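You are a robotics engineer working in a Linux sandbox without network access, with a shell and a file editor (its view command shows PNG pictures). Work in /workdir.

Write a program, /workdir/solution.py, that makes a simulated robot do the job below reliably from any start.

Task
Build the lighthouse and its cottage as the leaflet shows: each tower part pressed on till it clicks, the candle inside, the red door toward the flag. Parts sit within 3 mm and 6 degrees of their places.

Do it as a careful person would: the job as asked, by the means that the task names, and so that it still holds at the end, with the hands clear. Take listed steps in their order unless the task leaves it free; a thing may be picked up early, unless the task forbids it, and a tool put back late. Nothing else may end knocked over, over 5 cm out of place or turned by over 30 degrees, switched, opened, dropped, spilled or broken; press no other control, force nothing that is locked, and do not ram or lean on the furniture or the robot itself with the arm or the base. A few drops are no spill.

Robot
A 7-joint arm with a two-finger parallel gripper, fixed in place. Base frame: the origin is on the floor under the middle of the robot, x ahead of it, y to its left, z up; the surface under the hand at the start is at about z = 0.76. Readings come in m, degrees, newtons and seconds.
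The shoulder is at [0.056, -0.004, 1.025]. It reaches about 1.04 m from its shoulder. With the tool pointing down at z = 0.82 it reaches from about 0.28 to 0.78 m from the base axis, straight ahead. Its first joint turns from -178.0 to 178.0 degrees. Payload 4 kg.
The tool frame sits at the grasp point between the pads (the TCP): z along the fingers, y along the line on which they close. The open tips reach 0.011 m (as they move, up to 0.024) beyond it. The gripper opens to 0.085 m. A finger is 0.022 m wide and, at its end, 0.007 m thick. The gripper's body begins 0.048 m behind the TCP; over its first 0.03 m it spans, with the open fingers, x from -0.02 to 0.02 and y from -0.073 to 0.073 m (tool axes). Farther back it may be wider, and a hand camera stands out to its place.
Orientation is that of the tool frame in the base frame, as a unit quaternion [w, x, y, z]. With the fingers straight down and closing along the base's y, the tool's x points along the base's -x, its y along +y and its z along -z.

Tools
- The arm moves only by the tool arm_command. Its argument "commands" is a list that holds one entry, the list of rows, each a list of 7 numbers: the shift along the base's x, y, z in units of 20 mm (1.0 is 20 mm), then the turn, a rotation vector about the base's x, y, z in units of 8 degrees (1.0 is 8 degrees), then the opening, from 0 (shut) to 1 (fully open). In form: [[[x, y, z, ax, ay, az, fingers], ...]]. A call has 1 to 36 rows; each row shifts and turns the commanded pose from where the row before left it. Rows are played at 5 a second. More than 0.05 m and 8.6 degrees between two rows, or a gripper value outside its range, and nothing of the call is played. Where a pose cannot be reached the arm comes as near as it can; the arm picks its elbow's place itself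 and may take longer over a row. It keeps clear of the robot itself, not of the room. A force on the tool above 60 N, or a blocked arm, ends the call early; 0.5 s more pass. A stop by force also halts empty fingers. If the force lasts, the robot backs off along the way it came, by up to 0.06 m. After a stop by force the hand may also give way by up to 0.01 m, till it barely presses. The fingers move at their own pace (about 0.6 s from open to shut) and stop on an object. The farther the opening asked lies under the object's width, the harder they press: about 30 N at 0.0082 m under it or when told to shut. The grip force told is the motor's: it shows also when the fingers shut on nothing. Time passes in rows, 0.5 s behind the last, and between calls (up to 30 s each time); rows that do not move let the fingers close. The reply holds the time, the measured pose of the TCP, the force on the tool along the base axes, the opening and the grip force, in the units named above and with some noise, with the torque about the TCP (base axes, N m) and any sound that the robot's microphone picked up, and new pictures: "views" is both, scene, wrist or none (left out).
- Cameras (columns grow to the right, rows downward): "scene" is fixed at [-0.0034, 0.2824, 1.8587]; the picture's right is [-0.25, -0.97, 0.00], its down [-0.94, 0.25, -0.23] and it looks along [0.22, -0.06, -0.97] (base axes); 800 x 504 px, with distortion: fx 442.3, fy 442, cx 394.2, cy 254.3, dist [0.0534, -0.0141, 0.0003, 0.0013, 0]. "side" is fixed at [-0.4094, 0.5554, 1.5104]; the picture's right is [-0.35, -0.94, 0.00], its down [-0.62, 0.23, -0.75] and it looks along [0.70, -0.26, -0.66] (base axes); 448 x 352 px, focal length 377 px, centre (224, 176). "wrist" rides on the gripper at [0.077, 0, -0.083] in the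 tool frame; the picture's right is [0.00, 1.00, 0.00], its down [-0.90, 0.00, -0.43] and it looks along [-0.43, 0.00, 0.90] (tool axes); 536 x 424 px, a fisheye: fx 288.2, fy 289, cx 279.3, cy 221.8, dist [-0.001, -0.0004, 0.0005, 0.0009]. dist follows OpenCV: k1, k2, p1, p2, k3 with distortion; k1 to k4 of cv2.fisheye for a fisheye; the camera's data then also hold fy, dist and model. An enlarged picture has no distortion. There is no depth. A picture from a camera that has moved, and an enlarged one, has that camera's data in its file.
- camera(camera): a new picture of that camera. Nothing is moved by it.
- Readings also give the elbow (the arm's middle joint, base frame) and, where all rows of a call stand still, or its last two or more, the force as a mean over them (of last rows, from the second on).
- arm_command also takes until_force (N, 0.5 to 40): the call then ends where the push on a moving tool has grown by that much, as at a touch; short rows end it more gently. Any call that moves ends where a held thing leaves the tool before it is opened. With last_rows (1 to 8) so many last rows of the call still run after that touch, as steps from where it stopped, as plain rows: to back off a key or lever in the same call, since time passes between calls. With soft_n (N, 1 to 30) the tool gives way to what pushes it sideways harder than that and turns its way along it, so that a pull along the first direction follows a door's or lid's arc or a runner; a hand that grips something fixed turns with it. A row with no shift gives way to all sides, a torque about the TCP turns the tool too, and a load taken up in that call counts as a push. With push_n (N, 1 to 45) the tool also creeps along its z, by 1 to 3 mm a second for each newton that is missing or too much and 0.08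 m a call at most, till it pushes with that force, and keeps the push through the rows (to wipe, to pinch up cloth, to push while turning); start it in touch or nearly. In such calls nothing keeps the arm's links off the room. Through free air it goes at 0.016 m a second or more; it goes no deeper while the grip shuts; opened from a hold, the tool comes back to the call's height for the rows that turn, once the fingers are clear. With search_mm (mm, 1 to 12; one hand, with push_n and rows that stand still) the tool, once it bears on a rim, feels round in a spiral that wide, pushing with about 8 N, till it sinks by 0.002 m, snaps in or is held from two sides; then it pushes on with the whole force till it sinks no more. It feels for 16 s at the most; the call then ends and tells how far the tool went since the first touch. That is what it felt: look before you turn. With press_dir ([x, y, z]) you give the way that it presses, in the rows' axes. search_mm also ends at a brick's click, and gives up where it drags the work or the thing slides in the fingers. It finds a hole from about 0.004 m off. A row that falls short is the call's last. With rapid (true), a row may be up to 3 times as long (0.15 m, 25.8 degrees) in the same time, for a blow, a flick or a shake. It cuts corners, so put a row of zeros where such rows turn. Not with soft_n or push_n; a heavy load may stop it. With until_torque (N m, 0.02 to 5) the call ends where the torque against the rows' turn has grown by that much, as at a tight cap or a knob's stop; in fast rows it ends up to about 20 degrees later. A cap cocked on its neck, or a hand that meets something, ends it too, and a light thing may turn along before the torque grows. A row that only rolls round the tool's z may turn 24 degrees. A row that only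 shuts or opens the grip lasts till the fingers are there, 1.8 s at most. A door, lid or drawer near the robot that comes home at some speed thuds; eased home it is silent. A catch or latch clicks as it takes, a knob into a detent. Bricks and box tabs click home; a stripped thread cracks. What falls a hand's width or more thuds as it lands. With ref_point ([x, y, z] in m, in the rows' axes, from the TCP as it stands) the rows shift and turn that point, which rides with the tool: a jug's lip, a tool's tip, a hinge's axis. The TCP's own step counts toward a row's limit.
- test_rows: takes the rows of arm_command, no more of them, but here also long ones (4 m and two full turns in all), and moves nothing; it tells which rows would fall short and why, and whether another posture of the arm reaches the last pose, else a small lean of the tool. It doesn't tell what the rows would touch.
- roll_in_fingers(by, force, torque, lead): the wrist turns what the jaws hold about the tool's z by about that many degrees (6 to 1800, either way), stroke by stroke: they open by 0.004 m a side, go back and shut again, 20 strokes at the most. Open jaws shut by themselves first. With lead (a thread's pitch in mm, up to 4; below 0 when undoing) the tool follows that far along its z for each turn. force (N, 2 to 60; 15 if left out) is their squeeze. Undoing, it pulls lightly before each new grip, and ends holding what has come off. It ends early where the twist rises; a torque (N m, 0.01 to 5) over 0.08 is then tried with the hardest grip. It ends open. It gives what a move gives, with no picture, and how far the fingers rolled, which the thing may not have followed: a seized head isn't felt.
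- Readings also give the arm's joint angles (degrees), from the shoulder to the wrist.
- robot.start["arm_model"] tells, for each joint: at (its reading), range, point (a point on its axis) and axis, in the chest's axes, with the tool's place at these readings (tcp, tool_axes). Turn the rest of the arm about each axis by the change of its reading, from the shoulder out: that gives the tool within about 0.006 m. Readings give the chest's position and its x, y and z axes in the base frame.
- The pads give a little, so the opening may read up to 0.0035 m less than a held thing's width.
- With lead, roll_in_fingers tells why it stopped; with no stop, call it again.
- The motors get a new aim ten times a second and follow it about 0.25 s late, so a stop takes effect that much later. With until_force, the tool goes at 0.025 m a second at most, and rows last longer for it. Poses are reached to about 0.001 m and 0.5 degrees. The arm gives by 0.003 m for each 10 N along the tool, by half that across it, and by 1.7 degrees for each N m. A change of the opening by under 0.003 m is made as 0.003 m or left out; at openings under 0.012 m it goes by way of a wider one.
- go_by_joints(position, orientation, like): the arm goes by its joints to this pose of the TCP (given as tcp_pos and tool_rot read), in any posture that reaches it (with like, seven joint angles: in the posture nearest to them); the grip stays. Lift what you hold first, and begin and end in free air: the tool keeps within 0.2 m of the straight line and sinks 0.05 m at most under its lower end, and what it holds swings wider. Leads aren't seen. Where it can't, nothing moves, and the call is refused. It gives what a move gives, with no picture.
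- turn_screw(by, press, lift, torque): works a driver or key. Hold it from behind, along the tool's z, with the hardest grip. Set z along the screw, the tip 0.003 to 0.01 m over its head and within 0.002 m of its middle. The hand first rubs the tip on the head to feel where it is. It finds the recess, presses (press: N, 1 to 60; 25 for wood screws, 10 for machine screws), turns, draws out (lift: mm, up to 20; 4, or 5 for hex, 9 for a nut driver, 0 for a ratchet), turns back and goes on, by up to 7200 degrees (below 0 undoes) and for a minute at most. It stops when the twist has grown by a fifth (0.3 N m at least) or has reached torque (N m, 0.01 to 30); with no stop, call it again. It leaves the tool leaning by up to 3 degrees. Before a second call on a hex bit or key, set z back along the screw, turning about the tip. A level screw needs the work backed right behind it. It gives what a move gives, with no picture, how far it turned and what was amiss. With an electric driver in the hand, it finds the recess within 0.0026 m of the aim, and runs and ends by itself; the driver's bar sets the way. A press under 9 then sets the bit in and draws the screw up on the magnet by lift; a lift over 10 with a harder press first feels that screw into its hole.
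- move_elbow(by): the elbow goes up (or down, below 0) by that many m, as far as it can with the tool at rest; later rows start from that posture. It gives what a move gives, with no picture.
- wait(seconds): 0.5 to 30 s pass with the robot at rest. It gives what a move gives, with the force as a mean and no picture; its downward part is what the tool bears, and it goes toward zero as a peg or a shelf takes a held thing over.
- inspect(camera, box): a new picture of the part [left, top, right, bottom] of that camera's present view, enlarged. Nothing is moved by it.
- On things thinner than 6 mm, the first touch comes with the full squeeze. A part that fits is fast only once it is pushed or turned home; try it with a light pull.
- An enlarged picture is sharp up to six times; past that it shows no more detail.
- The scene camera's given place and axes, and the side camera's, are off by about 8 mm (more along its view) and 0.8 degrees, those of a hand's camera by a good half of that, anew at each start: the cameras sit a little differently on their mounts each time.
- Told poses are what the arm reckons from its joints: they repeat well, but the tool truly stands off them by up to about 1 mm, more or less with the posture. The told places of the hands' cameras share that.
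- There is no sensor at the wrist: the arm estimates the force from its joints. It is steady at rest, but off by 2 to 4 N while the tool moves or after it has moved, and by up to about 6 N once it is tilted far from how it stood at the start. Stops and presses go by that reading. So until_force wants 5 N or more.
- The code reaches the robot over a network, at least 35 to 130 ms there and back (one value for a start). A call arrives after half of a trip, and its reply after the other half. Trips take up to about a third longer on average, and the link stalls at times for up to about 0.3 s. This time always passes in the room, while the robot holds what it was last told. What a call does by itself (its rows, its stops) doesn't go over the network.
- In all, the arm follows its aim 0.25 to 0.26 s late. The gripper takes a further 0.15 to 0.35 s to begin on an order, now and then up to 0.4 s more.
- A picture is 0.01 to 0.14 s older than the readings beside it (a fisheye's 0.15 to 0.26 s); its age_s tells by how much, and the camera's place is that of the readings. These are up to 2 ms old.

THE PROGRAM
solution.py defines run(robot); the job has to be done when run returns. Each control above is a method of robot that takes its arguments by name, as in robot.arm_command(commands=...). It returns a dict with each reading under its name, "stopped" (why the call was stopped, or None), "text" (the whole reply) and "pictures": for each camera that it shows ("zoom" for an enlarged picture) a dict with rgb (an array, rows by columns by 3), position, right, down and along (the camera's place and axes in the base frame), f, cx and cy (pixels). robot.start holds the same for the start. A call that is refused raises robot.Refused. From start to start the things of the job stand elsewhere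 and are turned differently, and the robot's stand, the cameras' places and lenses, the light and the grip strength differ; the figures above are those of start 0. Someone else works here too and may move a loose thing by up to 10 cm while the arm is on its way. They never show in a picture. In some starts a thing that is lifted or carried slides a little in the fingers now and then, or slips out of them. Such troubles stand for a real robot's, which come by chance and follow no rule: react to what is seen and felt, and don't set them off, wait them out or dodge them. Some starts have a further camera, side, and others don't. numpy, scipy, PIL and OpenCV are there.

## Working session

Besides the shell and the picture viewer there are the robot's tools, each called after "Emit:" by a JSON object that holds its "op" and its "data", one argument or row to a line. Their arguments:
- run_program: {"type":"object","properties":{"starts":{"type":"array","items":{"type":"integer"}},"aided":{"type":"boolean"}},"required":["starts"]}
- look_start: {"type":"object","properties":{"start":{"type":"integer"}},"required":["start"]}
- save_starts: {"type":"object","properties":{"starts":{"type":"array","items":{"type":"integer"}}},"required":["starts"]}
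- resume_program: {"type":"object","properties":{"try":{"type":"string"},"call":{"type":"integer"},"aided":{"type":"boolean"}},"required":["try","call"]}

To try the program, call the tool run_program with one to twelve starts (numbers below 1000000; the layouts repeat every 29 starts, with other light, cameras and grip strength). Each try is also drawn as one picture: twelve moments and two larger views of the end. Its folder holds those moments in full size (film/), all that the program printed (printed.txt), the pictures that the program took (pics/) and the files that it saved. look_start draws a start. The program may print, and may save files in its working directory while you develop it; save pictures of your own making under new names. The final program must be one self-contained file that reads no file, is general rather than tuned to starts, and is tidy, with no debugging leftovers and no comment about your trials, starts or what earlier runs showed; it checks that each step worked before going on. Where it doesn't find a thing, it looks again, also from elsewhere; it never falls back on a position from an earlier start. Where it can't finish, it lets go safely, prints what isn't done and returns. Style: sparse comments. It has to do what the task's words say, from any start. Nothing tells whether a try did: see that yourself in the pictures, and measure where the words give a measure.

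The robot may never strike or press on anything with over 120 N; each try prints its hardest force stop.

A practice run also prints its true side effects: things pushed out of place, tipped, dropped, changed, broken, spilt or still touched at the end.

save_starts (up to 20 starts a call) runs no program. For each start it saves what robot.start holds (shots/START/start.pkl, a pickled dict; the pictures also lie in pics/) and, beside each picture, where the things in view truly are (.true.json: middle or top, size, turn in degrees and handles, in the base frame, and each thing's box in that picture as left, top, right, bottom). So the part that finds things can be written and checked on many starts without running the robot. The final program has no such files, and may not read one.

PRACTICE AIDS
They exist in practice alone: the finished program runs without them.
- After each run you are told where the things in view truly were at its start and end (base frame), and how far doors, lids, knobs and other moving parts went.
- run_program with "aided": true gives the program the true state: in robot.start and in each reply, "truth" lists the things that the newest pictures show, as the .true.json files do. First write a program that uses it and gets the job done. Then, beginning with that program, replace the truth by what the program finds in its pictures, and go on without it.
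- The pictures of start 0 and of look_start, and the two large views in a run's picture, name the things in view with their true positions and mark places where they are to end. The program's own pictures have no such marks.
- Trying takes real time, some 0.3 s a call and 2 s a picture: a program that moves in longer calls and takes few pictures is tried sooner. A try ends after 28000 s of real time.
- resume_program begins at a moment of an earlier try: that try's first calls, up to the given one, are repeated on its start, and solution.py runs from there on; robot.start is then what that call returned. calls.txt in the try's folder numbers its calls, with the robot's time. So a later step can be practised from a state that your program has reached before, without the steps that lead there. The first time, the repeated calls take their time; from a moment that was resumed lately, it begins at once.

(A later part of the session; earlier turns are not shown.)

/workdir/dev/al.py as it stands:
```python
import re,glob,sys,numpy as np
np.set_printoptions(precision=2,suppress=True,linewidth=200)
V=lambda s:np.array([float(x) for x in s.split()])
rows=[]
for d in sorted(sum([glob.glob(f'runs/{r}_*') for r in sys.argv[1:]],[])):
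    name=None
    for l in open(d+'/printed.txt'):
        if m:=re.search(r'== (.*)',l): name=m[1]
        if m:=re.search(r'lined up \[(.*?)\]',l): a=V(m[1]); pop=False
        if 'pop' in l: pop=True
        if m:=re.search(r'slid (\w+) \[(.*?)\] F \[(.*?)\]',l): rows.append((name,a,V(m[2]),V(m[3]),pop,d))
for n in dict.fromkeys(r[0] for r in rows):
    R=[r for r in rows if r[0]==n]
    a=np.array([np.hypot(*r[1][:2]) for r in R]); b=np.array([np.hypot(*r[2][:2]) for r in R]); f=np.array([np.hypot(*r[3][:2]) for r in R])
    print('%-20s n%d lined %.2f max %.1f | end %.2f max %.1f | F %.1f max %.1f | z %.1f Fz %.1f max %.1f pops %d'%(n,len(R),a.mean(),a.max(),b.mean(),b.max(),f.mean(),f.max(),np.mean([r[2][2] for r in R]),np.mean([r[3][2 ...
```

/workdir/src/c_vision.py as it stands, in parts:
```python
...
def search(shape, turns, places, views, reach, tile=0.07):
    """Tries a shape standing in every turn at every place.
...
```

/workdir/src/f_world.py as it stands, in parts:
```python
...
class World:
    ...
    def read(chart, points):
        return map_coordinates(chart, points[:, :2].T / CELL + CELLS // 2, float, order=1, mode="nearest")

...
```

Emit:
{"op": "run_program", "data": {
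  "starts": [16,36,38,39,61,67,68,72,77,64,69,71],
  "aided": true
}}

```text
start 16: the program ran to its end; ended at 952 s after 631 calls; force stops 0; side effects: none; picture: runs/034_start16/film.png
truly, at the start (base frame, m): rocky island middle [0.367, 0.469, 0.78], turned -49.0 degrees; battery candle middle [0.614, 0.246, 0.785], turned 17.0 degrees; white cottage middle [0.502, 0.225, 0.787], turned -140.0 degrees; blue cottage roof middle [0.484, 0.315, 0.78], turned 35.0 degrees; yellow flag pole middle [0.787, 0.231, 0.764], turned 134.0 degrees; large white storey middle [0.272, 0.658, 0.788], turned -50.0 degrees; large red storey middle [0.012, 0.705, 0.785], turned -69.0 degrees; small white storey middle [0.098, 0.603, 0.786], turned -155.0 degrees; small red storey middle [0.212, 0.59, 0.788], turned 96.0 degrees; blue gallery middle [0.185, 0.7, 0.781], turned -46.0 degrees; clear lantern middle [0.7, 0.122, 0.786], turned 145.0 degrees; red dome middle [0.59, 0.177, 0.788], turned -73.0 degrees; cottage board middle [0.62, 0.245, 0.775], turned -45.0 degrees
truly, at the end (base frame, m): rocky island middle [0.367, 0.469, 0.78], turned -49.0 degrees; battery candle middle [0.345, 0.514, 0.957], turned 69.0 degrees; white cottage middle [0.404, 0.436, 0.808], turned -49.0 degrees; blue cottage roof middle [0.404, 0.437, 0.833], turned 131.0 degrees; yellow flag pole middle [0.351, 0.412, 0.822], turned -49.0 degrees; large white storey middle [0.345, 0.513, 0.814], turned -46.0 degrees; large red storey middle [0.345, 0.513, 0.846], turned -25.0 degrees; small white storey middle [0.345, 0.513, 0.878], turned -138.0 degrees; small red storey middle [0.345, 0.513, 0.91], turned 77.0 degrees; blue gallery middle [0.345, 0.513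, 0.935], turned -61.0 degrees; clear lantern middle [0.345, 0.513, 0.96], turned -111.0 degrees; red dome middle [0.345, 0.513, 0.99], turned -20.0 degrees; cottage board middle [0.62, 0.245, 0.775], turned -45.0 degrees; lighthouse leaflet middle [0.594, 0.636, 0.893], turned -45.0 degrees; tower board middle [0.185, 0.7, 0.764], turned -46.0 degrees

start 36: the program ran to its end; ended at 887 s after 577 calls; force stops 0; side effects: none; picture: runs/034_start36/film.png
truly, at the start (base frame, m): rocky island middle [0.526, 0.366, 0.78], turned -44.0 degrees; battery candle middle [0.769, 0.211, 0.785], turned -67.0 degrees; white cottage middle [0.742, 0.156, 0.787], turned -65.0 degrees; blue cottage roof middle [0.73, 0.024, 0.782], turned -136.0 degrees; yellow flag pole middle [0.575, 0.141, 0.77], turned -69.0 degrees; large white storey middle [0.423, 0.532, 0.787], turned -128.0 degrees; large red storey middle [0.121, 0.629, 0.786], turned -57.0 degrees; small white storey middle [0.234, 0.679, 0.788], turned 90.0 degrees; small red storey middle [0.201, 0.533, 0.788], turned -173.0 degrees; blue gallery middle [0.323, 0.455, 0.781], turned 35.0 degrees; clear lantern middle [0.698, 0.254, 0.788], turned -91.0 degrees; red dome middle [0.661, 0.065, 0.788], turned -53.0 degrees; cottage board middle [0.734, 0.135, 0.775], turned -47.0 degrees
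truly, at the end (base frame, m): rocky island middle [0.526, 0.366, 0.78], turned -44.0 degrees; battery candle middle [0.5, 0.408, 0.957], turned -35.0 degrees; white cottage middle [0.565, 0.336, 0.808], turned -44.0 degrees; blue cottage roof middle [0.564, 0.336, 0.833], turned -44.0 degrees; yellow flag pole middle [0.515, 0.307, 0.822], turned -44.0 degrees; large white storey middle [0.5, 0.408, 0.814], turned 136.0 degrees; large red storey middle [0.5, 0.408, 0.846], turned -147.0 degrees; small white storey middle [0.5, 0.408, 0.878], turned 45.0 degrees; small red storey middle [0.5, 0.408, 0.91], turned 158.0 degrees; blue gallery middle [0.5, 0.408, 0.935], turned 22.0 degrees; clear lantern middle [0.5, 0.408, 0.96], turned -60.0 degrees; red dome middle [0.5, 0.408, 0.99], turned -7.0 degrees; lighthouse leaflet middle [0.7, 0.53, 0.893], turned -45.0 degrees; cottage board middle [0.734, 0.135, 0.775], turned -47.0 degrees; tower board middle [0.283, 0.592, 0.764], turned -42.0 degrees

start 38: the program ran to its end; ended at 883 s after 577 calls; force stops 0; side effects: none; picture: runs/034_start38/film.png
truly, at the start (base frame, m): rocky island middle [0.505, 0.349, 0.78], turned 140.0 degrees; battery candle middle [0.606, 0.103, 0.785], turned -120.0 degrees; white cottage middle [0.769, 0.139, 0.787], turned 78.0 degrees; blue cottage roof middle [0.788, 0.013, 0.782], turned 170.0 degrees; yellow flag pole middle [0.891, 0.105, 0.764], turned 119.0 degrees; large white storey middle [0.414, 0.517, 0.787], turned -70.0 degrees; large red storey middle [0.128, 0.614, 0.788], turned 63.0 degrees; small white storey middle [0.233, 0.673, 0.788], turned -92.0 degrees; small red storey middle [0.163, 0.545, 0.788], turned -127.0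 degrees; blue gallery middle [0.309, 0.579, 0.781], turned -170.0 degrees; clear lantern middle [0.72, 0.252, 0.788], turned -127.0 degrees; red dome middle [0.673, 0.094, 0.788], turned -45.0 degrees; cottage board middle [0.726, 0.14, 0.775], turned -45.0 degrees
truly, at the end (base frame, m): rocky island middle [0.505, 0.349, 0.78], turned 140.0 degrees; battery candle middle [0.534, 0.309, 0.957], turned -101.0 degrees; white cottage middle [0.464, 0.376, 0.808], turned 140.0 degrees; blue cottage roof middle [0.463, 0.376, 0.833], turned 140.0 degrees; yellow flag pole middle [0.512, 0.408, 0.822], turned 140.0 degrees; large white storey middle [0.534, 0.309, 0.814], turned -129.0 degrees; large red storey middle [0.534, 0.309, 0.846], turned 23.0 degrees; small white storey middle [0.534, 0.309, 0.878], turned -130.0 degrees; small red storey middle [0.534, 0.309, 0.91], turned -166.0 degrees; blue gallery middle [0.534, 0.309, 0.935], turned 165.0 degrees; clear lantern middle [0.534, 0.309, 0.96], turned -105.0 degrees; red dome middle [0.534, 0.309, 0.99], turned -25.0 degrees; lighthouse leaflet middle [0.7, 0.53, 0.893], turned -45.0 degrees; tower board middle [0.28, 0.585, 0.764], turned -45.0 degrees; cottage board middle [0.726, 0.14, 0.775], turned -45.0 degrees

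start 39: the program ran to its end; ended at 966 s after 629 calls; force stops 0; side effects: none; picture: runs/034_start39/film.png
truly, at the start (base frame, m): rocky island middle [0.526, 0.442, 0.78], turned -44.0 degrees; battery candle middle [0.74, 0.036, 0.785], turned 54.0 degrees; white cottage middle [0.781, 0.301, 0.787], turned 88.0 degrees; blue cottage roof middle [0.709, 0.209, 0.782], turned 87.0 degrees; yellow flag pole middle [0.861, 0.128, 0.766], turned -82.0 degrees; large white storey middle [0.382, 0.605, 0.788], turned 119.0 degrees; large red storey middle [0.347, 0.527, 0.785], turned -38.0 degrees; small white storey middle [0.227, 0.792, 0.788], turned 158.0 degrees; small red storey middle [0.292, 0.579, 0.788], turned -46.0 degrees; blue gallery middle [0.193, 0.639, 0.781], turned 160.0 degrees; clear lantern middle [0.644, 0.274, 0.788], turned 95.0 degrees; red dome middle [0.634, 0.116, 0.785], turned 6.0 degrees; tower board middle [0.283, 0.674, 0.764], turned -46.0 degrees
truly, at the end (base frame, m): rocky island middle [0.527, 0.443, 0.78], turned -43.0 degrees; battery candle middle [0.5, 0.484, 0.957], turned 116.0 degrees; white cottage middle [0.567, 0.414, 0.808], turned -43.0 degrees; blue cottage roof middle [0.567, 0.415, 0.833], turned 137.0 degrees; yellow flag pole middle [0.516, 0.384, 0.822], turned -45.0 degrees; large white storey middle [0.5, 0.485, 0.814], turned 136.0 degrees; large red storey middle [0.5, 0.485, 0.846], turned -110.0 degrees; small white storey middle [0.5, 0.485, 0.878], turned 137.0 degrees; small red storey middle [0.5, 0.485, 0.91], turned -59.0 degrees; blue gallery middle [0.5, 0.485, 0.935], turned 131.0 degrees; clear lantern middle [0.5, 0.485, 0.96], turned 123.0 degrees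; red dome middle [0.5, 0.485, 0.99], turned 22.0 degrees; lighthouse leaflet middle [0.7, 0.601, 0.893], turned -45.0 degrees; cottage board middle [0.726, 0.21, 0.775], turned -45.0 degrees; tower board middle [0.283, 0.674, 0.764], turned -46.0 degrees

start 61: the program ran to its end; ended at 1409 s after 944 calls; force stops 0; side effects: none; picture: runs/034_start61/film.png
truly, at the start (base frame, m): rocky island middle [0.484, 0.365, 0.78], turned 48.0 degrees; battery candle middle [0.72, 0.292, 0.785], turned -4.0 degrees; white cottage middle [0.75, 0.169, 0.787], turned -10.0 degrees; blue cottage roof middle [0.716, 0.009, 0.782], turned 163.0 degrees; yellow flag pole middle [0.84, 0.027, 0.764], turned 174.0 degrees; large white storey middle [0.34, 0.561, 0.788], turned -102.0 degrees; large red storey middle [0.185, 0.524, 0.788], turned -112.0 degrees; small white storey middle [0.365, 0.46, 0.786], turned -131.0 degrees; small red storey middle [0.113, 0.57, 0.786], turned 151.0 degrees; blue gallery middle [0.266, 0.643, 0.781], turned -13.0 degrees; clear lantern middle [0.534, 0.147, 0.784], turned -12.0 degrees; red dome middle [0.662, 0.248, 0.788], turned 56.0 degrees; tower board middle [0.285, 0.594, 0.764], turned -41.0 degrees; lighthouse leaflet middle [0.7, 0.53, 0.893], turned -45.0 degrees; cottage board middle [0.726, 0.14, 0.775], turned -45.0 degrees
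truly, at the end (base frame, m): rocky island middle [0.484, 0.366, 0.78], turned 48.0 degrees; battery candle middle [0.443, 0.338, 0.957], turned 15.0 degrees; white cottage middle [0.513, 0.407, 0.808], turned 48.0 degrees; blue cottage roof middle [0.513, 0.407, 0.833], turned 48.0 degrees; yellow flag pole middle [0.544, 0.358, 0.822], turned 48.0 degrees; large white storey middle [0.444, 0.338, 0.814], turned -132.0 degrees; large red storey middle [0.444, 0.338, 0.846], turned -153.0 degrees; small white storey middle [0.444, 0.338, 0.878], turned 135.0 degrees; small red storey middle [0.444, 0.338, 0.91], turned 129.0 degrees; blue gallery middle [0.444, 0.338, 0.935], turned -54.0 degrees; clear lantern middle [0.444, 0.338, 0.96], turned 15.0 degrees; red dome middle [0.444, 0.338, 0.99], turned 60.0 degrees; lighthouse leaflet middle [0.7, 0.53, 0.893], turned -45.0 degrees; cottage board middle [0.726, 0.14, 0.775], turned -45.0 degrees; tower board middle [0.285, 0.594, 0.764], turned -41.0 degrees

start 67: the program ran to its end; ended at 941 s after 629 calls; force stops 0; side effects: none; picture: runs/034_start67/film.png
truly, at the start (base frame, m): rocky island middle [0.505, 0.349, 0.78], turned 140.0 degrees; battery candle middle [0.606, 0.103, 0.785], turned -120.0 degrees; white cottage middle [0.769, 0.139, 0.787], turned 78.0 degrees; blue cottage roof middle [0.788, 0.013, 0.782], turned 170.0 degrees; yellow flag pole middle [0.891, 0.105, 0.764], turned 119.0 degrees; large white storey middle [0.414, 0.517, 0.787], turned -70.0 degrees; large red storey middle [0.129, 0.614, 0.788], turned 63.0 degrees; small white storey middle [0.233, 0.673, 0.788], turned -92.0 degrees; small red storey middle [0.163, 0.545, 0.788],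 turned -127.0 degrees; blue gallery middle [0.309, 0.579, 0.781], turned -170.0 degrees; clear lantern middle [0.72, 0.252, 0.788], turned -127.0 degrees; red dome middle [0.673, 0.093, 0.788], turned -45.0 degrees; tower board middle [0.281, 0.585, 0.764], turned -45.0 degrees
truly, at the end (base frame, m): rocky island middle [0.505, 0.349, 0.78], turned 140.0 degrees; battery candle middle [0.534, 0.308, 0.957], turned -99.0 degrees; white cottage middle [0.464, 0.376, 0.808], turned 140.0 degrees; blue cottage roof middle [0.464, 0.376, 0.833], turned 140.0 degrees; yellow flag pole middle [0.512, 0.408, 0.822], turned 140.0 degrees; large white storey middle [0.534, 0.308, 0.814], turned -130.0 degrees; large red storey middle [0.534, 0.308, 0.846], turned -7.0 degrees; small white storey middle [0.534, 0.308, 0.878], turned -130.0 degrees; small red storey middle [0.534, 0.308, 0.91], turned -167.0 degrees; blue gallery middle [0.534, 0.308, 0.935], turned 165.0 degrees; clear lantern middle [0.534, 0.308, 0.96], turned -108.0 degrees; red dome middle [0.534, 0.308, 0.99], turned -25.0 degrees; lighthouse leaflet middle [0.7, 0.53, 0.893], turned -45.0 degrees; tower board middle [0.281, 0.585, 0.764], turned -45.0 degrees; cottage board middle [0.726, 0.139, 0.775], turned -45.0 degrees

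start 68: the program ran to its end; ended at 1175 s after 786 calls; force stops 0; side effects: none; picture: runs/034_start68/film.png
truly, at the start (base frame, m): rocky island middle [0.526, 0.442, 0.78], turned -43.0 degrees; battery candle middle [0.74, 0.036, 0.785], turned 54.0 degrees; white cottage middle [0.781, 0.302, 0.787], turned 88.0 degrees; blue cottage roof middle [0.708, 0.21, 0.782], turned 87.0 degrees; yellow flag pole middle [0.86, 0.128, 0.766], turned -82.0 degrees; large white storey middle [0.382, 0.605, 0.788], turned 119.0 degrees; large red storey middle [0.347, 0.527, 0.785], turned -38.0 degrees; small white storey middle [0.227, 0.792, 0.788], turned 158.0 degrees; small red storey middle [0.292, 0.579, 0.788], turned -46.0 degrees; blue gallery middle [0.193, 0.639, 0.781], turned 160.0 degrees; clear lantern middle [0.644, 0.274, 0.788], turned 95.0 degrees; red dome middle [0.634, 0.116, 0.785], turned 6.0 degrees; cottage board middle [0.726, 0.21, 0.775], turned -45.0 degrees
truly, at the end (base frame, m): rocky island middle [0.526, 0.442, 0.78], turned -43.0 degrees; battery candle middle [0.499, 0.484, 0.957], turned 101.0 degrees; white cottage middle [0.565, 0.412, 0.808], turned -44.0 degrees; blue cottage roof middle [0.565, 0.412, 0.833], turned 137.0 degrees; yellow flag pole middle [0.515, 0.383, 0.822], turned -44.0 degrees; large white storey middle [0.499, 0.484, 0.814], turned 137.0 degrees; large red storey middle [0.499, 0.484, 0.846], turned -112.0 degrees; small white storey middle [0.499, 0.484, 0.878], turned 136.0 degrees; small red storey middle [0.499, 0.484, 0.91], turned -93.0 degrees; blue gallery middle [0.499, 0.484, 0.935], turned 131.0 degrees; clear lantern middle [0.499, 0.484, 0.96], turned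 125.0 degrees; red dome middle [0.499, 0.484, 0.99], turned 7.0 degrees; lighthouse leaflet middle [0.7, 0.601, 0.893], turned -45.0 degrees; cottage board middle [0.726, 0.21, 0.775], turned -45.0 degrees; tower board middle [0.283, 0.674, 0.764], turned -46.0 degrees

start 72: the program ran to its end; ended at 933 s after 613 calls; force stops 0; side effects: none; picture: runs/034_start72/film.png
truly, at the start (base frame, m): rocky island middle [0.321, 0.409, 0.78], turned 122.0 degrees; battery candle middle [0.429, 0.259, 0.78], turned 51.0 degrees; white cottage middle [0.669, 0.262, 0.787], turned -67.0 degrees; blue cottage roof middle [0.61, 0.056, 0.782], turned -36.0 degrees; yellow flag pole middle [0.699, 0.192, 0.773], turned -82.0 degrees; large white storey middle [0.222, 0.62, 0.788], turned -53.0 degrees; large red storey middle [0.026, 0.612, 0.788], turned -1.0 degrees; small white storey middle [0.128, 0.751, 0.788], turned -45.0 degrees; small red storey middle [0.093, 0.52, 0.787], turned -1.0 degrees; blue gallery middle [0.139, 0.656, 0.781], turned -45.0 degrees; clear lantern middle [0.466, 0.201, 0.788], turned -21.0 degrees; red dome middle [0.536, 0.164, 0.788], turned -147.0 degrees; lighthouse leaflet middle [0.558, 0.601, 0.893], turned -45.0 degrees; tower board middle [0.139, 0.656, 0.764], turned -45.0 degrees; cottage board middle [0.59, 0.194, 0.775], turned -52.0 degrees
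truly, at the end (base frame, m): rocky island middle [0.321, 0.41, 0.78], turned 122.0 degrees; battery candle middle [0.337, 0.363, 0.957], turned 143.0 degrees; white cottage middle [0.291, 0.448, 0.808], turned 122.0 degrees; blue cottage roof middle [0.291, 0.448, 0.833], turned -59.0 degrees; yellow flag pole middle [0.347, 0.464, 0.822], turned 121.0 degrees; large white storey middle [0.337, 0.362, 0.814], turned -59.0 degrees; large red storey middle [0.337, 0.362, 0.846], turned -43.0 degrees; small white storey middle [0.337, 0.362, 0.878], turned -59.0 degrees; small red storey middle [0.337, 0.362, 0.91], turned -7.0 degrees; blue gallery middle [0.337, 0.362, 0.935], turned -72.0 degrees; clear lantern middle [0.337, 0.362, 0.96], turned -1.0 degrees; red dome middle [0.337, 0.362, 0.99], turned -115.0 degrees; lighthouse leaflet middle [0.558, 0.601, 0.893], turned -45.0 degrees; tower board middle [0.139, 0.656, 0.764], turned -45.0 degrees; cottage board middle [0.59, 0.194, 0.775], turned -52.0 degrees; striped menu card middle [0.274, 0.848, 0.802], turned -10.0 degrees

start 77: the program ran to its end; ended at 983 s after 613 calls; force stops 0; side effects: none; picture: runs/034_start77/film.png
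truly, at the start (base frame, m): rocky island middle [0.398, 0.391, 0.78], turned -46.0 degrees; battery candle middle [0.441, 0.236, 0.772], turned -136.0 degrees; white cottage middle [0.591, 0.27, 0.787], turned -54.0 degrees; blue cottage roof middle [0.69, 0.041, 0.78], turned 11.0 degrees; yellow flag pole middle [0.607, 0.07, 0.773], turned 5.0 degrees; large white storey middle [0.208, 0.58, 0.788], turned 51.0 degrees; large red storey middle [0.189, 0.466, 0.788], turned 97.0 degrees; small white storey middle [0.077, 0.724, 0.786], turned -121.0 degrees; small red storey middle [0.097, 0.515, 0.788], turned 109.0 degrees; blue gallery middle [0.076, 0.612, 0.781], turned -139.0 degrees; clear lantern middle [0.561, -0.024, 0.785], turned 137.0 degrees; red dome middle [0.475, 0.109, 0.788], turned -45.0 degrees; tower board middle [0.146, 0.587, 0.764], turned -47.0 degrees
truly, at the end (base frame, m): rocky island middle [0.398, 0.391, 0.78], turned -46.0 degrees; battery candle middle [0.374, 0.435, 0.957], turned 74.0 degrees; white cottage middle [0.436, 0.36, 0.808], turned -46.0 degrees; blue cottage roof middle [0.437, 0.361, 0.833], turned 133.0 degrees; yellow flag pole middle [0.385, 0.333, 0.822], turned -47.0 degrees; large white storey middle [0.374, 0.435, 0.813], turned 44.0 degrees; large red storey middle [0.374, 0.435, 0.846], turned 65.0 degrees; small white storey middle [0.374, 0.435, 0.878], turned -137.0 degrees; small red storey middle [0.374, 0.435, 0.91], turned 78.0 degrees; blue gallery middle [0.374, 0.435, 0.935], turned 174.0 degrees; clear lantern middle [0.374, 0.435, 0.959], turned 138.0 degrees; red dome middle [0.374, 0.435, 0.99], turned -17.0 degrees; lighthouse leaflet middle [0.558, 0.53, 0.893], turned -45.0 degrees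; cottage board middle [0.581, 0.139, 0.775], turned -44.0 degrees; tower board middle [0.146, 0.587, 0.764], turned -47.0 degrees

start 64: the program ran to its end; ended at 914 s after 583 calls; force stops 0; side effects: none; picture: runs/034_start64/film.png
truly, at the start (base frame, m): rocky island middle [0.415, 0.415, 0.78], turned -44.0 degrees; battery candle middle [0.476, 0.174, 0.785], turned 132.0 degrees; white cottage middle [0.624, 0.203, 0.787], turned -83.0 degrees; blue cottage roof middle [0.679, 0.101, 0.782], turned 118.0 degrees; yellow flag pole middle [0.698, 0.242, 0.773], turned 38.0 degrees; large white storey middle [0.296, 0.565, 0.788], turned 107.0 degrees; large red storey middle [0.068, 0.553, 0.787], turned -73.0 degrees; small white storey middle [0.207, 0.669, 0.788], turned -5.0 degrees; small red storey middle [0.001, 0.63, 0.786], turned -9.0 degrees; blue gallery middle [0.075, 0.676, 0.781], turned -38.0 degrees; clear lantern middle [0.534, 0.264, 0.785], turned 33.0 degrees; red dome middle [0.52, 0.123, 0.788], turned -162.0 degrees; lighthouse leaflet middle [0.594, 0.565, 0.893], turned -45.0 degrees; cottage board middle [0.633, 0.158, 0.775], turned -47.0 degrees
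truly, at the end (base frame, m): rocky island middle [0.415, 0.415, 0.78], turned -44.0 degrees; battery candle middle [0.388, 0.457, 0.957], turned 162.0 degrees; white cottage middle [0.454, 0.385, 0.808], turned -44.0 degrees; blue cottage roof middle [0.454, 0.384, 0.833], turned 136.0 degrees; yellow flag pole middle [0.403, 0.356, 0.822], turned -46.0 degrees; large white storey middle [0.389, 0.457, 0.814], turned 136.0 degrees; large red storey middle [0.389, 0.457, 0.846], turned -71.0 degrees; small white storey middle [0.389, 0.457, 0.878], turned -43.0 degrees; small red storey middle [0.389, 0.457, 0.91], turned 11.0 degrees; blue gallery middle [0.389, 0.457, 0.935], turned -84.0 degrees; clear lantern middle [0.389, 0.457, 0.96], turned 69.0 degrees; red dome middle [0.389, 0.457, 0.99], turned -132.0 degrees; lighthouse leaflet middle [0.594, 0.565, 0.893], turned -45.0 degrees; cottage board middle [0.633, 0.158, 0.775], turned -47.0 degrees; tower board middle [0.177, 0.626, 0.764], turned -47.0 degrees

start 69: the program ran to its end; ended at 803 s after 529 calls; force stops 0; side effects: none; picture: runs/034_start69/film.png
truly, at the start (base frame, m): rocky island middle [0.45, 0.385, 0.78], turned -103.0 degrees; battery candle middle [0.713, 0.015, 0.785], turned 92.0 degrees; white cottage middle [0.544, 0.184, 0.787], turned -98.0 degrees; blue cottage roof middle [0.743, 0.121, 0.782], turned 135.0 degrees; yellow flag pole middle [0.662, 0.21, 0.773], turned -83.0 degrees; large white storey middle [0.33, 0.548, 0.788], turned -148.0 degrees; large red storey middle [0.152, 0.663, 0.788], turned 103.0 degrees; small white storey middle [0.184, 0.58, 0.788], turned -53.0 degrees; small red storey middle [0.213, 0.484, 0.788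], turned 103.0 degrees; blue gallery middle [0.245, 0.62, 0.781], turned -45.0 degrees; clear lantern middle [0.632, 0.319, 0.786], turned 143.0 degrees; red dome middle [0.754, 0.231, 0.788], turned 157.0 degrees; tower board middle [0.245, 0.62, 0.764], turned -45.0 degrees
truly, at the end (base frame, m): rocky island middle [0.45, 0.385, 0.78], turned -103.0 degrees; battery candle middle [0.473, 0.429, 0.957], turned 139.0 degrees; white cottage middle [0.445, 0.336, 0.808], turned -103.0 degrees; blue cottage roof middle [0.445, 0.336, 0.833], turned 77.0 degrees; yellow flag pole middle [0.394, 0.365, 0.822], turned -103.0 degrees; large white storey middle [0.473, 0.429, 0.814], turned 165.0 degrees; large red storey middle [0.473, 0.429, 0.846], turned 72.0 degrees; small white storey middle [0.473, 0.429, 0.878], turned -103.0 degrees; small red storey middle [0.473, 0.429, 0.91], turned 91.0 degrees; blue gallery middle [0.473, 0.429, 0.935], turned -71.0 degrees; clear lantern middle [0.473, 0.429, 0.96], turned -126.0 degrees; red dome middle [0.473, 0.429, 0.99], turned -172.0 degrees; cottage board middle [0.691, 0.175, 0.775], turned -45.0 degrees; lighthouse leaflet middle [0.664, 0.565, 0.893], turned -45.0 degrees; tower board middle [0.245, 0.62, 0.764], turned -45.0 degrees

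start 71: the program ran to its end; ended at 855 s after 566 calls; force stops 0; side effects: none; picture: runs/034_start71/film.png
truly, at the start (base frame, m): rocky island middle [0.4, 0.367, 0.78], turned 148.0 degrees; battery candle middle [0.639, 0.091, 0.785], turned 40.0 degrees; white cottage middle [0.624, 0.316, 0.787], turned -12.0 degrees; blue cottage roof middle [0.673, 0.038, 0.782], turned -126.0 degrees; yellow flag pole middle [0.58, 0.082, 0.773], turned 83.0 degrees; large white storey middle [0.188, 0.43, 0.784], turned 27.0 degrees; large red storey middle [0.022, 0.593, 0.787], turned -44.0 degrees; small white storey middle [0.139, 0.73, 0.788], turned 57.0 degrees; small red storey middle [0.109, 0.55, 0.788], turned -126.0 degrees; blue gallery middle [0.175, 0.62, 0.781], turned -45.0 degrees; clear lantern middle [0.527, 0.243, 0.788], turned -44.0 degrees; red dome middle [0.6, 0.168, 0.788], turned 69.0 degrees; tower board middle [0.175, 0.62, 0.764], turned -45.0 degrees
truly, at the end (base frame, m): rocky island middle [0.4, 0.367, 0.78], turned 148.0 degrees; battery candle middle [0.435, 0.332, 0.957], turned 68.0 degrees; white cottage middle [0.355, 0.389, 0.808], turned 148.0 degrees; blue cottage roof middle [0.356, 0.388, 0.833], turned -33.0 degrees; yellow flag pole middle [0.399, 0.427, 0.822], turned 148.0 degrees; large white storey middle [0.434, 0.332, 0.814], turned -32.0 degrees; large red storey middle [0.434, 0.332, 0.846], turned -41.0 degrees; small white storey middle [0.434, 0.332, 0.878], turned 59.0 degrees; small red storey middle [0.434, 0.332, 0.91], turned -159.0 degrees; blue gallery middle [0.434, 0.332, 0.935], turned -78.0 degrees; clear lantern middle [0.434, 0.332, 0.959], turned -33.0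 degrees; red dome middle [0.434, 0.332, 0.989], turned 96.0 degrees; lighthouse leaflet middle [0.594, 0.565, 0.893], turned -45.0 degrees; cottage board middle [0.62, 0.175, 0.775], turned -45.0 degrees; tower board middle [0.175, 0.62, 0.764], turned -45.0 degrees
```

```bash
cd /workdir; cat > dev/chk.py <<'E'
import glob,sys,re
for d in sorted(sum([glob.glob(f'runs/{r}_*') for r in sys.argv[1:]],[])):
    t=open(d+'/printed.txt').read()
    c=lambda k:len(re.findall(k,t))
    print(d[5:],'snap',c('snap'),'pop',c('pop'),'thud',c('thud'),'trouble',c('TROUBLE in attempt'),'lost',c('LOST'),'untwist',c('UNTWIST'),'mend',c('MEND'),'feel',c('FEEL'),'restage',c('RESTAGED'),'|',re.findall(r'Stopped.*|Not in.*|In place.*|Traceback',t))
    if m:=re.search('FINAL(.*)',t): print('     ',m[1])
E
python3 dev/chk.py 034; python3 dev/al.py 034
```

```text
034_start16 snap 7 pop 0 thud 0 trouble 1 lost 1 untwist 3 mend 0 feel 0 restage 1 | []
       cot 1/-0/0/0 fla 1/-1/0/0 roo 1/0/0/0 lws 2/0/0/3 lrs 2/0/0/0 sws 2/0/0/1 srs 2/0/0/0 gal 2/1/0/0 can 1/0/0/0 lan 2/1/0/0 dom 2/-0/0/0
034_start36 snap 7 pop 0 thud 0 trouble 0 lost 0 untwist 4 mend 0 feel 0 restage 0 | []
       cot 2/-0/0/0 fla 2/-1/0/0 roo 2/0/0/0 lws 2/0/0/0 lrs 2/0/0/0 sws 2/0/0/-1 srs 2/0/0/0 gal 2/1/0/0 can 2/0/0/0 lan 2/1/0/0 dom 2/-0/0/0
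034_start38 snap 7 pop 0 thud 0 trouble 0 lost 0 untwist 3 mend 0 feel 0 restage 1 | []
       cot 1/-0/0/0 fla 1/-1/0/0 roo 2/0/0/0 lws 2/0/0/1 lrs 2/0/0/0 sws 2/0/0/0 srs 2/0/0/0 gal 2/1/0/0 can 2/0/0/0 lan 2/1/0/0 dom 2/-0/0/0
034_start39 snap 7 pop 0 thud 0 trouble 0 lost 1 untwist 3 mend 0 feel 0 restage 2 | []
       cot 1/-0/0/0 fla 1/-1/0/-2 roo 0/0/0/0 lws 1/0/0/-1 lrs 1/0/0/0 sws 1/0/0/0 srs 1/0/0/0 gal 1/1/0/0 can 2/0/0/0 lan 1/1/0/0 dom 1/-0/0/0
034_start61 snap 7 pop 0 thud 0 trouble 3 lost 1 untwist 1 mend 0 feel 10 restage 1 | []
       cot 2/-0/0/0 fla 3/-1/0/0 roo 2/0/0/0 lws 3/0/0/0 lrs 3/0/0/0 sws 3/0/0/-3 srs 3/0/0/0 gal 3/1/0/0 can 2/0/0/0 lan 3/1/0/0 dom 3/-0/0/0
034_start64 snap 8 pop 1 thud 0 trouble 1 lost 1 untwist 5 mend 0 feel 0 restage 0 | []
       cot 2/-0/0/0 fla 1/-1/0/-2 roo 3/0/0/0 lws 2/0/0/0 lrs 2/0/0/0 sws 2/0/0/1 srs 2/0/0/0 gal 2/1/0/0 can 1/0/0/0 lan 2/1/0/0 dom 2/-0/0/0
034_start67 snap 7 pop 0 thud 0 trouble 2 lost 0 untwist 5 mend 0 feel 0 restage 1 | []
       cot 1/-0/0/0 fla 1/-1/0/0 roo 1/0/0/0 lws 1/0/0/0 lrs 1/0/0/0 sws 1/0/0/0 srs 1/0/0/0 gal 1/1/0/0 can 1/0/0/0 lan 1/1/0/0 dom 1/-0/0/0
034_start68 snap 7 pop 0 thud 0 trouble 2 lost 1 untwist 2 mend 0 feel 4 restage 2 | []
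       cot 2/-0/0/-1 fla 1/-1/0/-1 roo 2/0/0/0 lws 1/0/0/0 lrs 1/0/0/0 sws 1/0/0/-1 srs 1/0/0/0 gal 1/1/0/0 can 1/0/0/0 lan 1/1/0/0 dom 1/-0/0/0
034_start69 snap 7 pop 0 thud 0 trouble 0 lost 0 untwist 2 mend 0 feel 0 restage 0 | []
       cot 1/-0/0/0 fla 1/-1/0/0 roo 1/0/0/0 lws 1/0/0/-2 lrs 1/0/0/0 sws 1/0/0/0 srs 1/0/0/0 gal 1/1/0/0 can 1/0/0/0 lan 1/1/0/0 dom 1/-0/0/0
034_start71 snap 11 pop 4 thud 0 trouble 1 lost 0 untwist 3 mend 0 feel 1 restage 1 | []
       cot 2/-0/0/0 fla 1/-1/0/0 roo 1/0/0/-1 lws 2/0/0/0 lrs 2/0/0/0 sws 2/0/0/1 srs 2/0/0/0 gal 2/1/0/0 can 2/0/0/0 lan 2/-0/0/0 dom 2/-1/0/0
034_start72 snap 7 pop 0 thud 0 trouble 0 lost 0 untwist 3 mend 0 feel 0 restage 1 | []
       cot 1/-0/0/0 fla 1/-1/0/-1 roo 1/0/0/-1 lws 1/0/0/-1 lrs 1/0/0/0 sws 1/0/0/-1 srs 1/0/0/0 gal 1/1/0/0 can 2/0/0/0 lan 1/1/0/0 dom 1/-0/0/0
034_start77 snap 7 pop 0 thud 0 trouble 1 lost 1 untwist 5 mend 0 feel 0 restage 1 | []
       cot 1/-0/0/0 fla 1/-1/0/-1 roo 1/0/0/-1 lws 1/-1/0/0 lrs 1/0/0/0 sws 1/0/0/-1 srs 1/0/0/0 gal 1/1/0/0 can 1/0/0/0 lan 1/-0/0/0 dom 1/-0/0/0
cottage              n12 lined 0.36 max 0.8 | end 0.41 max 1.0 | F 2.9 max 5.9 | z 0.1 Fz 7.3 max 10.1 pops 0
flag                 n21 lined 0.34 max 0.6 | end 1.19 max 7.0 | F 1.9 max 3.3 | z 4.0 Fz 4.0 max 9.8 pops 0
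roof                 n12 lined 0.30 max 0.6 | end 0.41 max 0.8 | F 2.1 max 4.5 | z 0.1 Fz 6.6 max 9.1 pops 0
large white storey   n14 lined 0.36 max 0.5 | end 0.43 max 0.8 | F 2.0 max 3.9 | z 1.6 Fz 8.2 max 10.3 pops 0
large red storey     n12 lined 0.28 max 0.5 | end 0.44 max 0.7 | F 1.8 max 3.6 | z 1.5 Fz 8.1 max 10.3 pops 0
small white storey   n12 lined 0.34 max 0.5 | end 0.50 max 0.8 | F 2.7 max 4.7 | z 1.6 Fz 8.7 max 11.4 pops 0
small red storey     n12 lined 0.34 max 0.5 | end 0.42 max 0.8 | F 1.7 max 3.7 | z 1.6 Fz 7.9 max 10.5 pops 0
gallery              n12 lined 0.43 max 0.6 | end 0.42 max 0.9 | F 1.6 max 2.5 | z 2.0 Fz 9.0 max 12.8 pops 0
candle               n12 lined 0.37 max 0.7 | end 0.52 max 0.8 | F 1.6 max 3.4 | z 0.6 Fz 6.4 max 9.8 pops 0
lantern              n12 lined 0.42 max 0.6 | end 0.51 max 0.7 | F 1.6 max 3.1 | z 1.4 Fz 8.3 max 11.8 pops 0
dome                 n12 lined 0.36 max 0.7 | end 0.69 max 1.2 | F 1.5 max 2.6 | z 1.4 Fz 7.1 max 10.5 pops 1
```

```bash
cd /workdir && ls && wc -l src/*.py && cat mk.sh && python3 dev/chk.py 034
```

```text
__pycache__
dev
mk.sh
pics
runs
shots
solution.py
src
src_bak1
src_bak2
src_bak3
start0
tab.py
  267 src/a_geom.py
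  191 src/b_parts.py
  241 src/c_vision.py
  215 src/e_arm.py
   95 src/f_world.py
  163 src/g_find.py
   86 src/h_move.py
  234 src/i_plan.py
  218 src/j_scout.py
  308 src/k_job.py
 2018 total
#!/bin/sh
cd /workdir
cat src/*.py > solution.py
[ "$1" = final ] || cat dev/spy.py >> solution.py
python3 -m py_compile solution.py && (python3 -m pyflakes solution.py 2>/dev/null; true)
034_start16 snap 7 pop 0 thud 0 trouble 1 lost 1 untwist 3 mend 0 feel 0 restage 1 | []
       cot 1/-0/0/0 fla 1/-1/0/0 roo 1/0/0/0 lws 2/0/0/3 lrs 2/0/0/0 sws 2/0/0/1 srs 2/0/0/0 gal 2/1/0/0 can 1/0/0/0 lan 2/1/0/0 dom 2/-0/0/0
034_start36 snap 7 pop 0 thud 0 trouble 0 lost 0 untwist 4 mend 0 feel 0 restage 0 | []
       cot 2/-0/0/0 fla 2/-1/0/0 roo 2/0/0/0 lws 2/0/0/0 lrs 2/0/0/0 sws 2/0/0/-1 srs 2/0/0/0 gal 2/1/0/0 can 2/0/0/0 lan 2/1/0/0 dom 2/-0/0/0
034_start38 snap 7 pop 0 thud 0 trouble 0 lost 0 untwist 3 mend 0 feel 0 restage 1 | []
       cot 1/-0/0/0 fla 1/-1/0/0 roo 2/0/0/0 lws 2/0/0/1 lrs 2/0/0/0 sws 2/0/0/0 srs 2/0/0/0 gal 2/1/0/0 can 2/0/0/0 lan 2/1/0/0 dom 2/-0/0/0
034_start39 snap 7 pop 0 thud 0 trouble 0 lost 1 untwist 3 mend 0 feel 0 restage 2 | []
       cot 1/-0/0/0 fla 1/-1/0/-2 roo 0/0/0/0 lws 1/0/0/-1 lrs 1/0/0/0 sws 1/0/0/0 srs 1/0/0/0 gal 1/1/0/0 can 2/0/0/0 lan 1/1/0/0 dom 1/-0/0/0
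034_start61 snap 7 pop 0 thud 0 trouble 3 lost 1 untwist 1 mend 0 feel 10 restage 1 | []
       cot 2/-0/0/0 fla 3/-1/0/0 roo 2/0/0/0 lws 3/0/0/0 lrs 3/0/0/0 sws 3/0/0/-3 srs 3/0/0/0 gal 3/1/0/0 can 2/0/0/0 lan 3/1/0/0 dom 3/-0/0/0
034_start64 snap 8 pop 1 thud 0 trouble 1 lost 1 untwist 5 mend 0 feel 0 restage 0 | []
       cot 2/-0/0/0 fla 1/-1/0/-2 roo 3/0/0/0 lws 2/0/0/0 lrs 2/0/0/0 sws 2/0/0/1 srs 2/0/0/0 gal 2/1/0/0 can 1/0/0/0 lan 2/1/0/0 dom 2/-0/0/0
034_start67 snap 7 pop 0 thud 0 trouble 2 lost 0 untwist 5 mend 0 feel 0 restage 1 | []
       cot 1/-0/0/0 fla 1/-1/0/0 roo 1/0/0/0 lws 1/0/0/0 lrs 1/0/0/0 sws 1/0/0/0 srs 1/0/0/0 gal 1/1/0/0 can 1/0/0/0 lan 1/1/0/0 dom 1/-0/0/0
034_start68 snap 7 pop 0 thud 0 trouble 2 lost 1 untwist 2 mend 0 feel 4 restage 2 | []
       cot 2/-0/0/-1 fla 1/-1/0/-1 roo 2/0/0/0 lws 1/0/0/0 lrs 1/0/0/0 sws 1/0/0/-1 srs 1/0/0/0 gal 1/1/0/0 can 1/0/0/0 lan 1/1/0/0 dom 1/-0/0/0
034_start69 snap 7 pop 0 thud 0 trouble 0 lost 0 untwist 2 mend 0 feel 0 restage 0 | []
       cot 1/-0/0/0 fla 1/-1/0/0 roo 1/0/0/0 lws 1/0/0/-2 lrs 1/0/0/0 sws 1/0/0/0 srs 1/0/0/0 gal 1/1/0/0 can 1/0/0/0 lan 1/1/0/0 dom 1/-0/0/0
034_start71 snap 11 pop 4 thud 0 trouble 1 lost 0 untwist 3 mend 0 feel 1 restage 1 | []
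       cot 2/-0/0/0 fla 1/-1/0/0 roo 1/0/0/-1 lws 2/0/0/0 lrs 2/0/0/0 sws 2/0/0/1 srs 2/0/0/0 gal 2/1/0/0 can 2/0/0/0 lan 2/-0/0/0 dom 2/-1/0/0
034_start72 snap 7 pop 0 thud 0 trouble 0 lost 0 untwist 3 mend 0 feel 0 restage 1 | []
       cot 1/-0/0/0 fla 1/-1/0/-1 roo 1/0/0/-1 lws 1/0/0/-1 lrs 1/0/0/0 sws 1/0/0/-1 srs 1/0/0/0 gal 1/1/0/0 can 2/0/0/0 lan 1/1/0/0 dom 1/-0/0/0
034_start77 snap 7 pop 0 thud 0 trouble 1 lost 1 untwist 5 mend 0 feel 0 restage 1 | []
       cot 1/-0/0/0 fla 1/-1/0/-1 roo 1/0/0/-1 lws 1/-1/0/0 lrs 1/0/0/0 sws 1/0/0/-1 srs 1/0/0/0 gal 1/1/0/0 can 1/0/0/0 lan 1/-0/0/0 dom 1/-0/0/0
```

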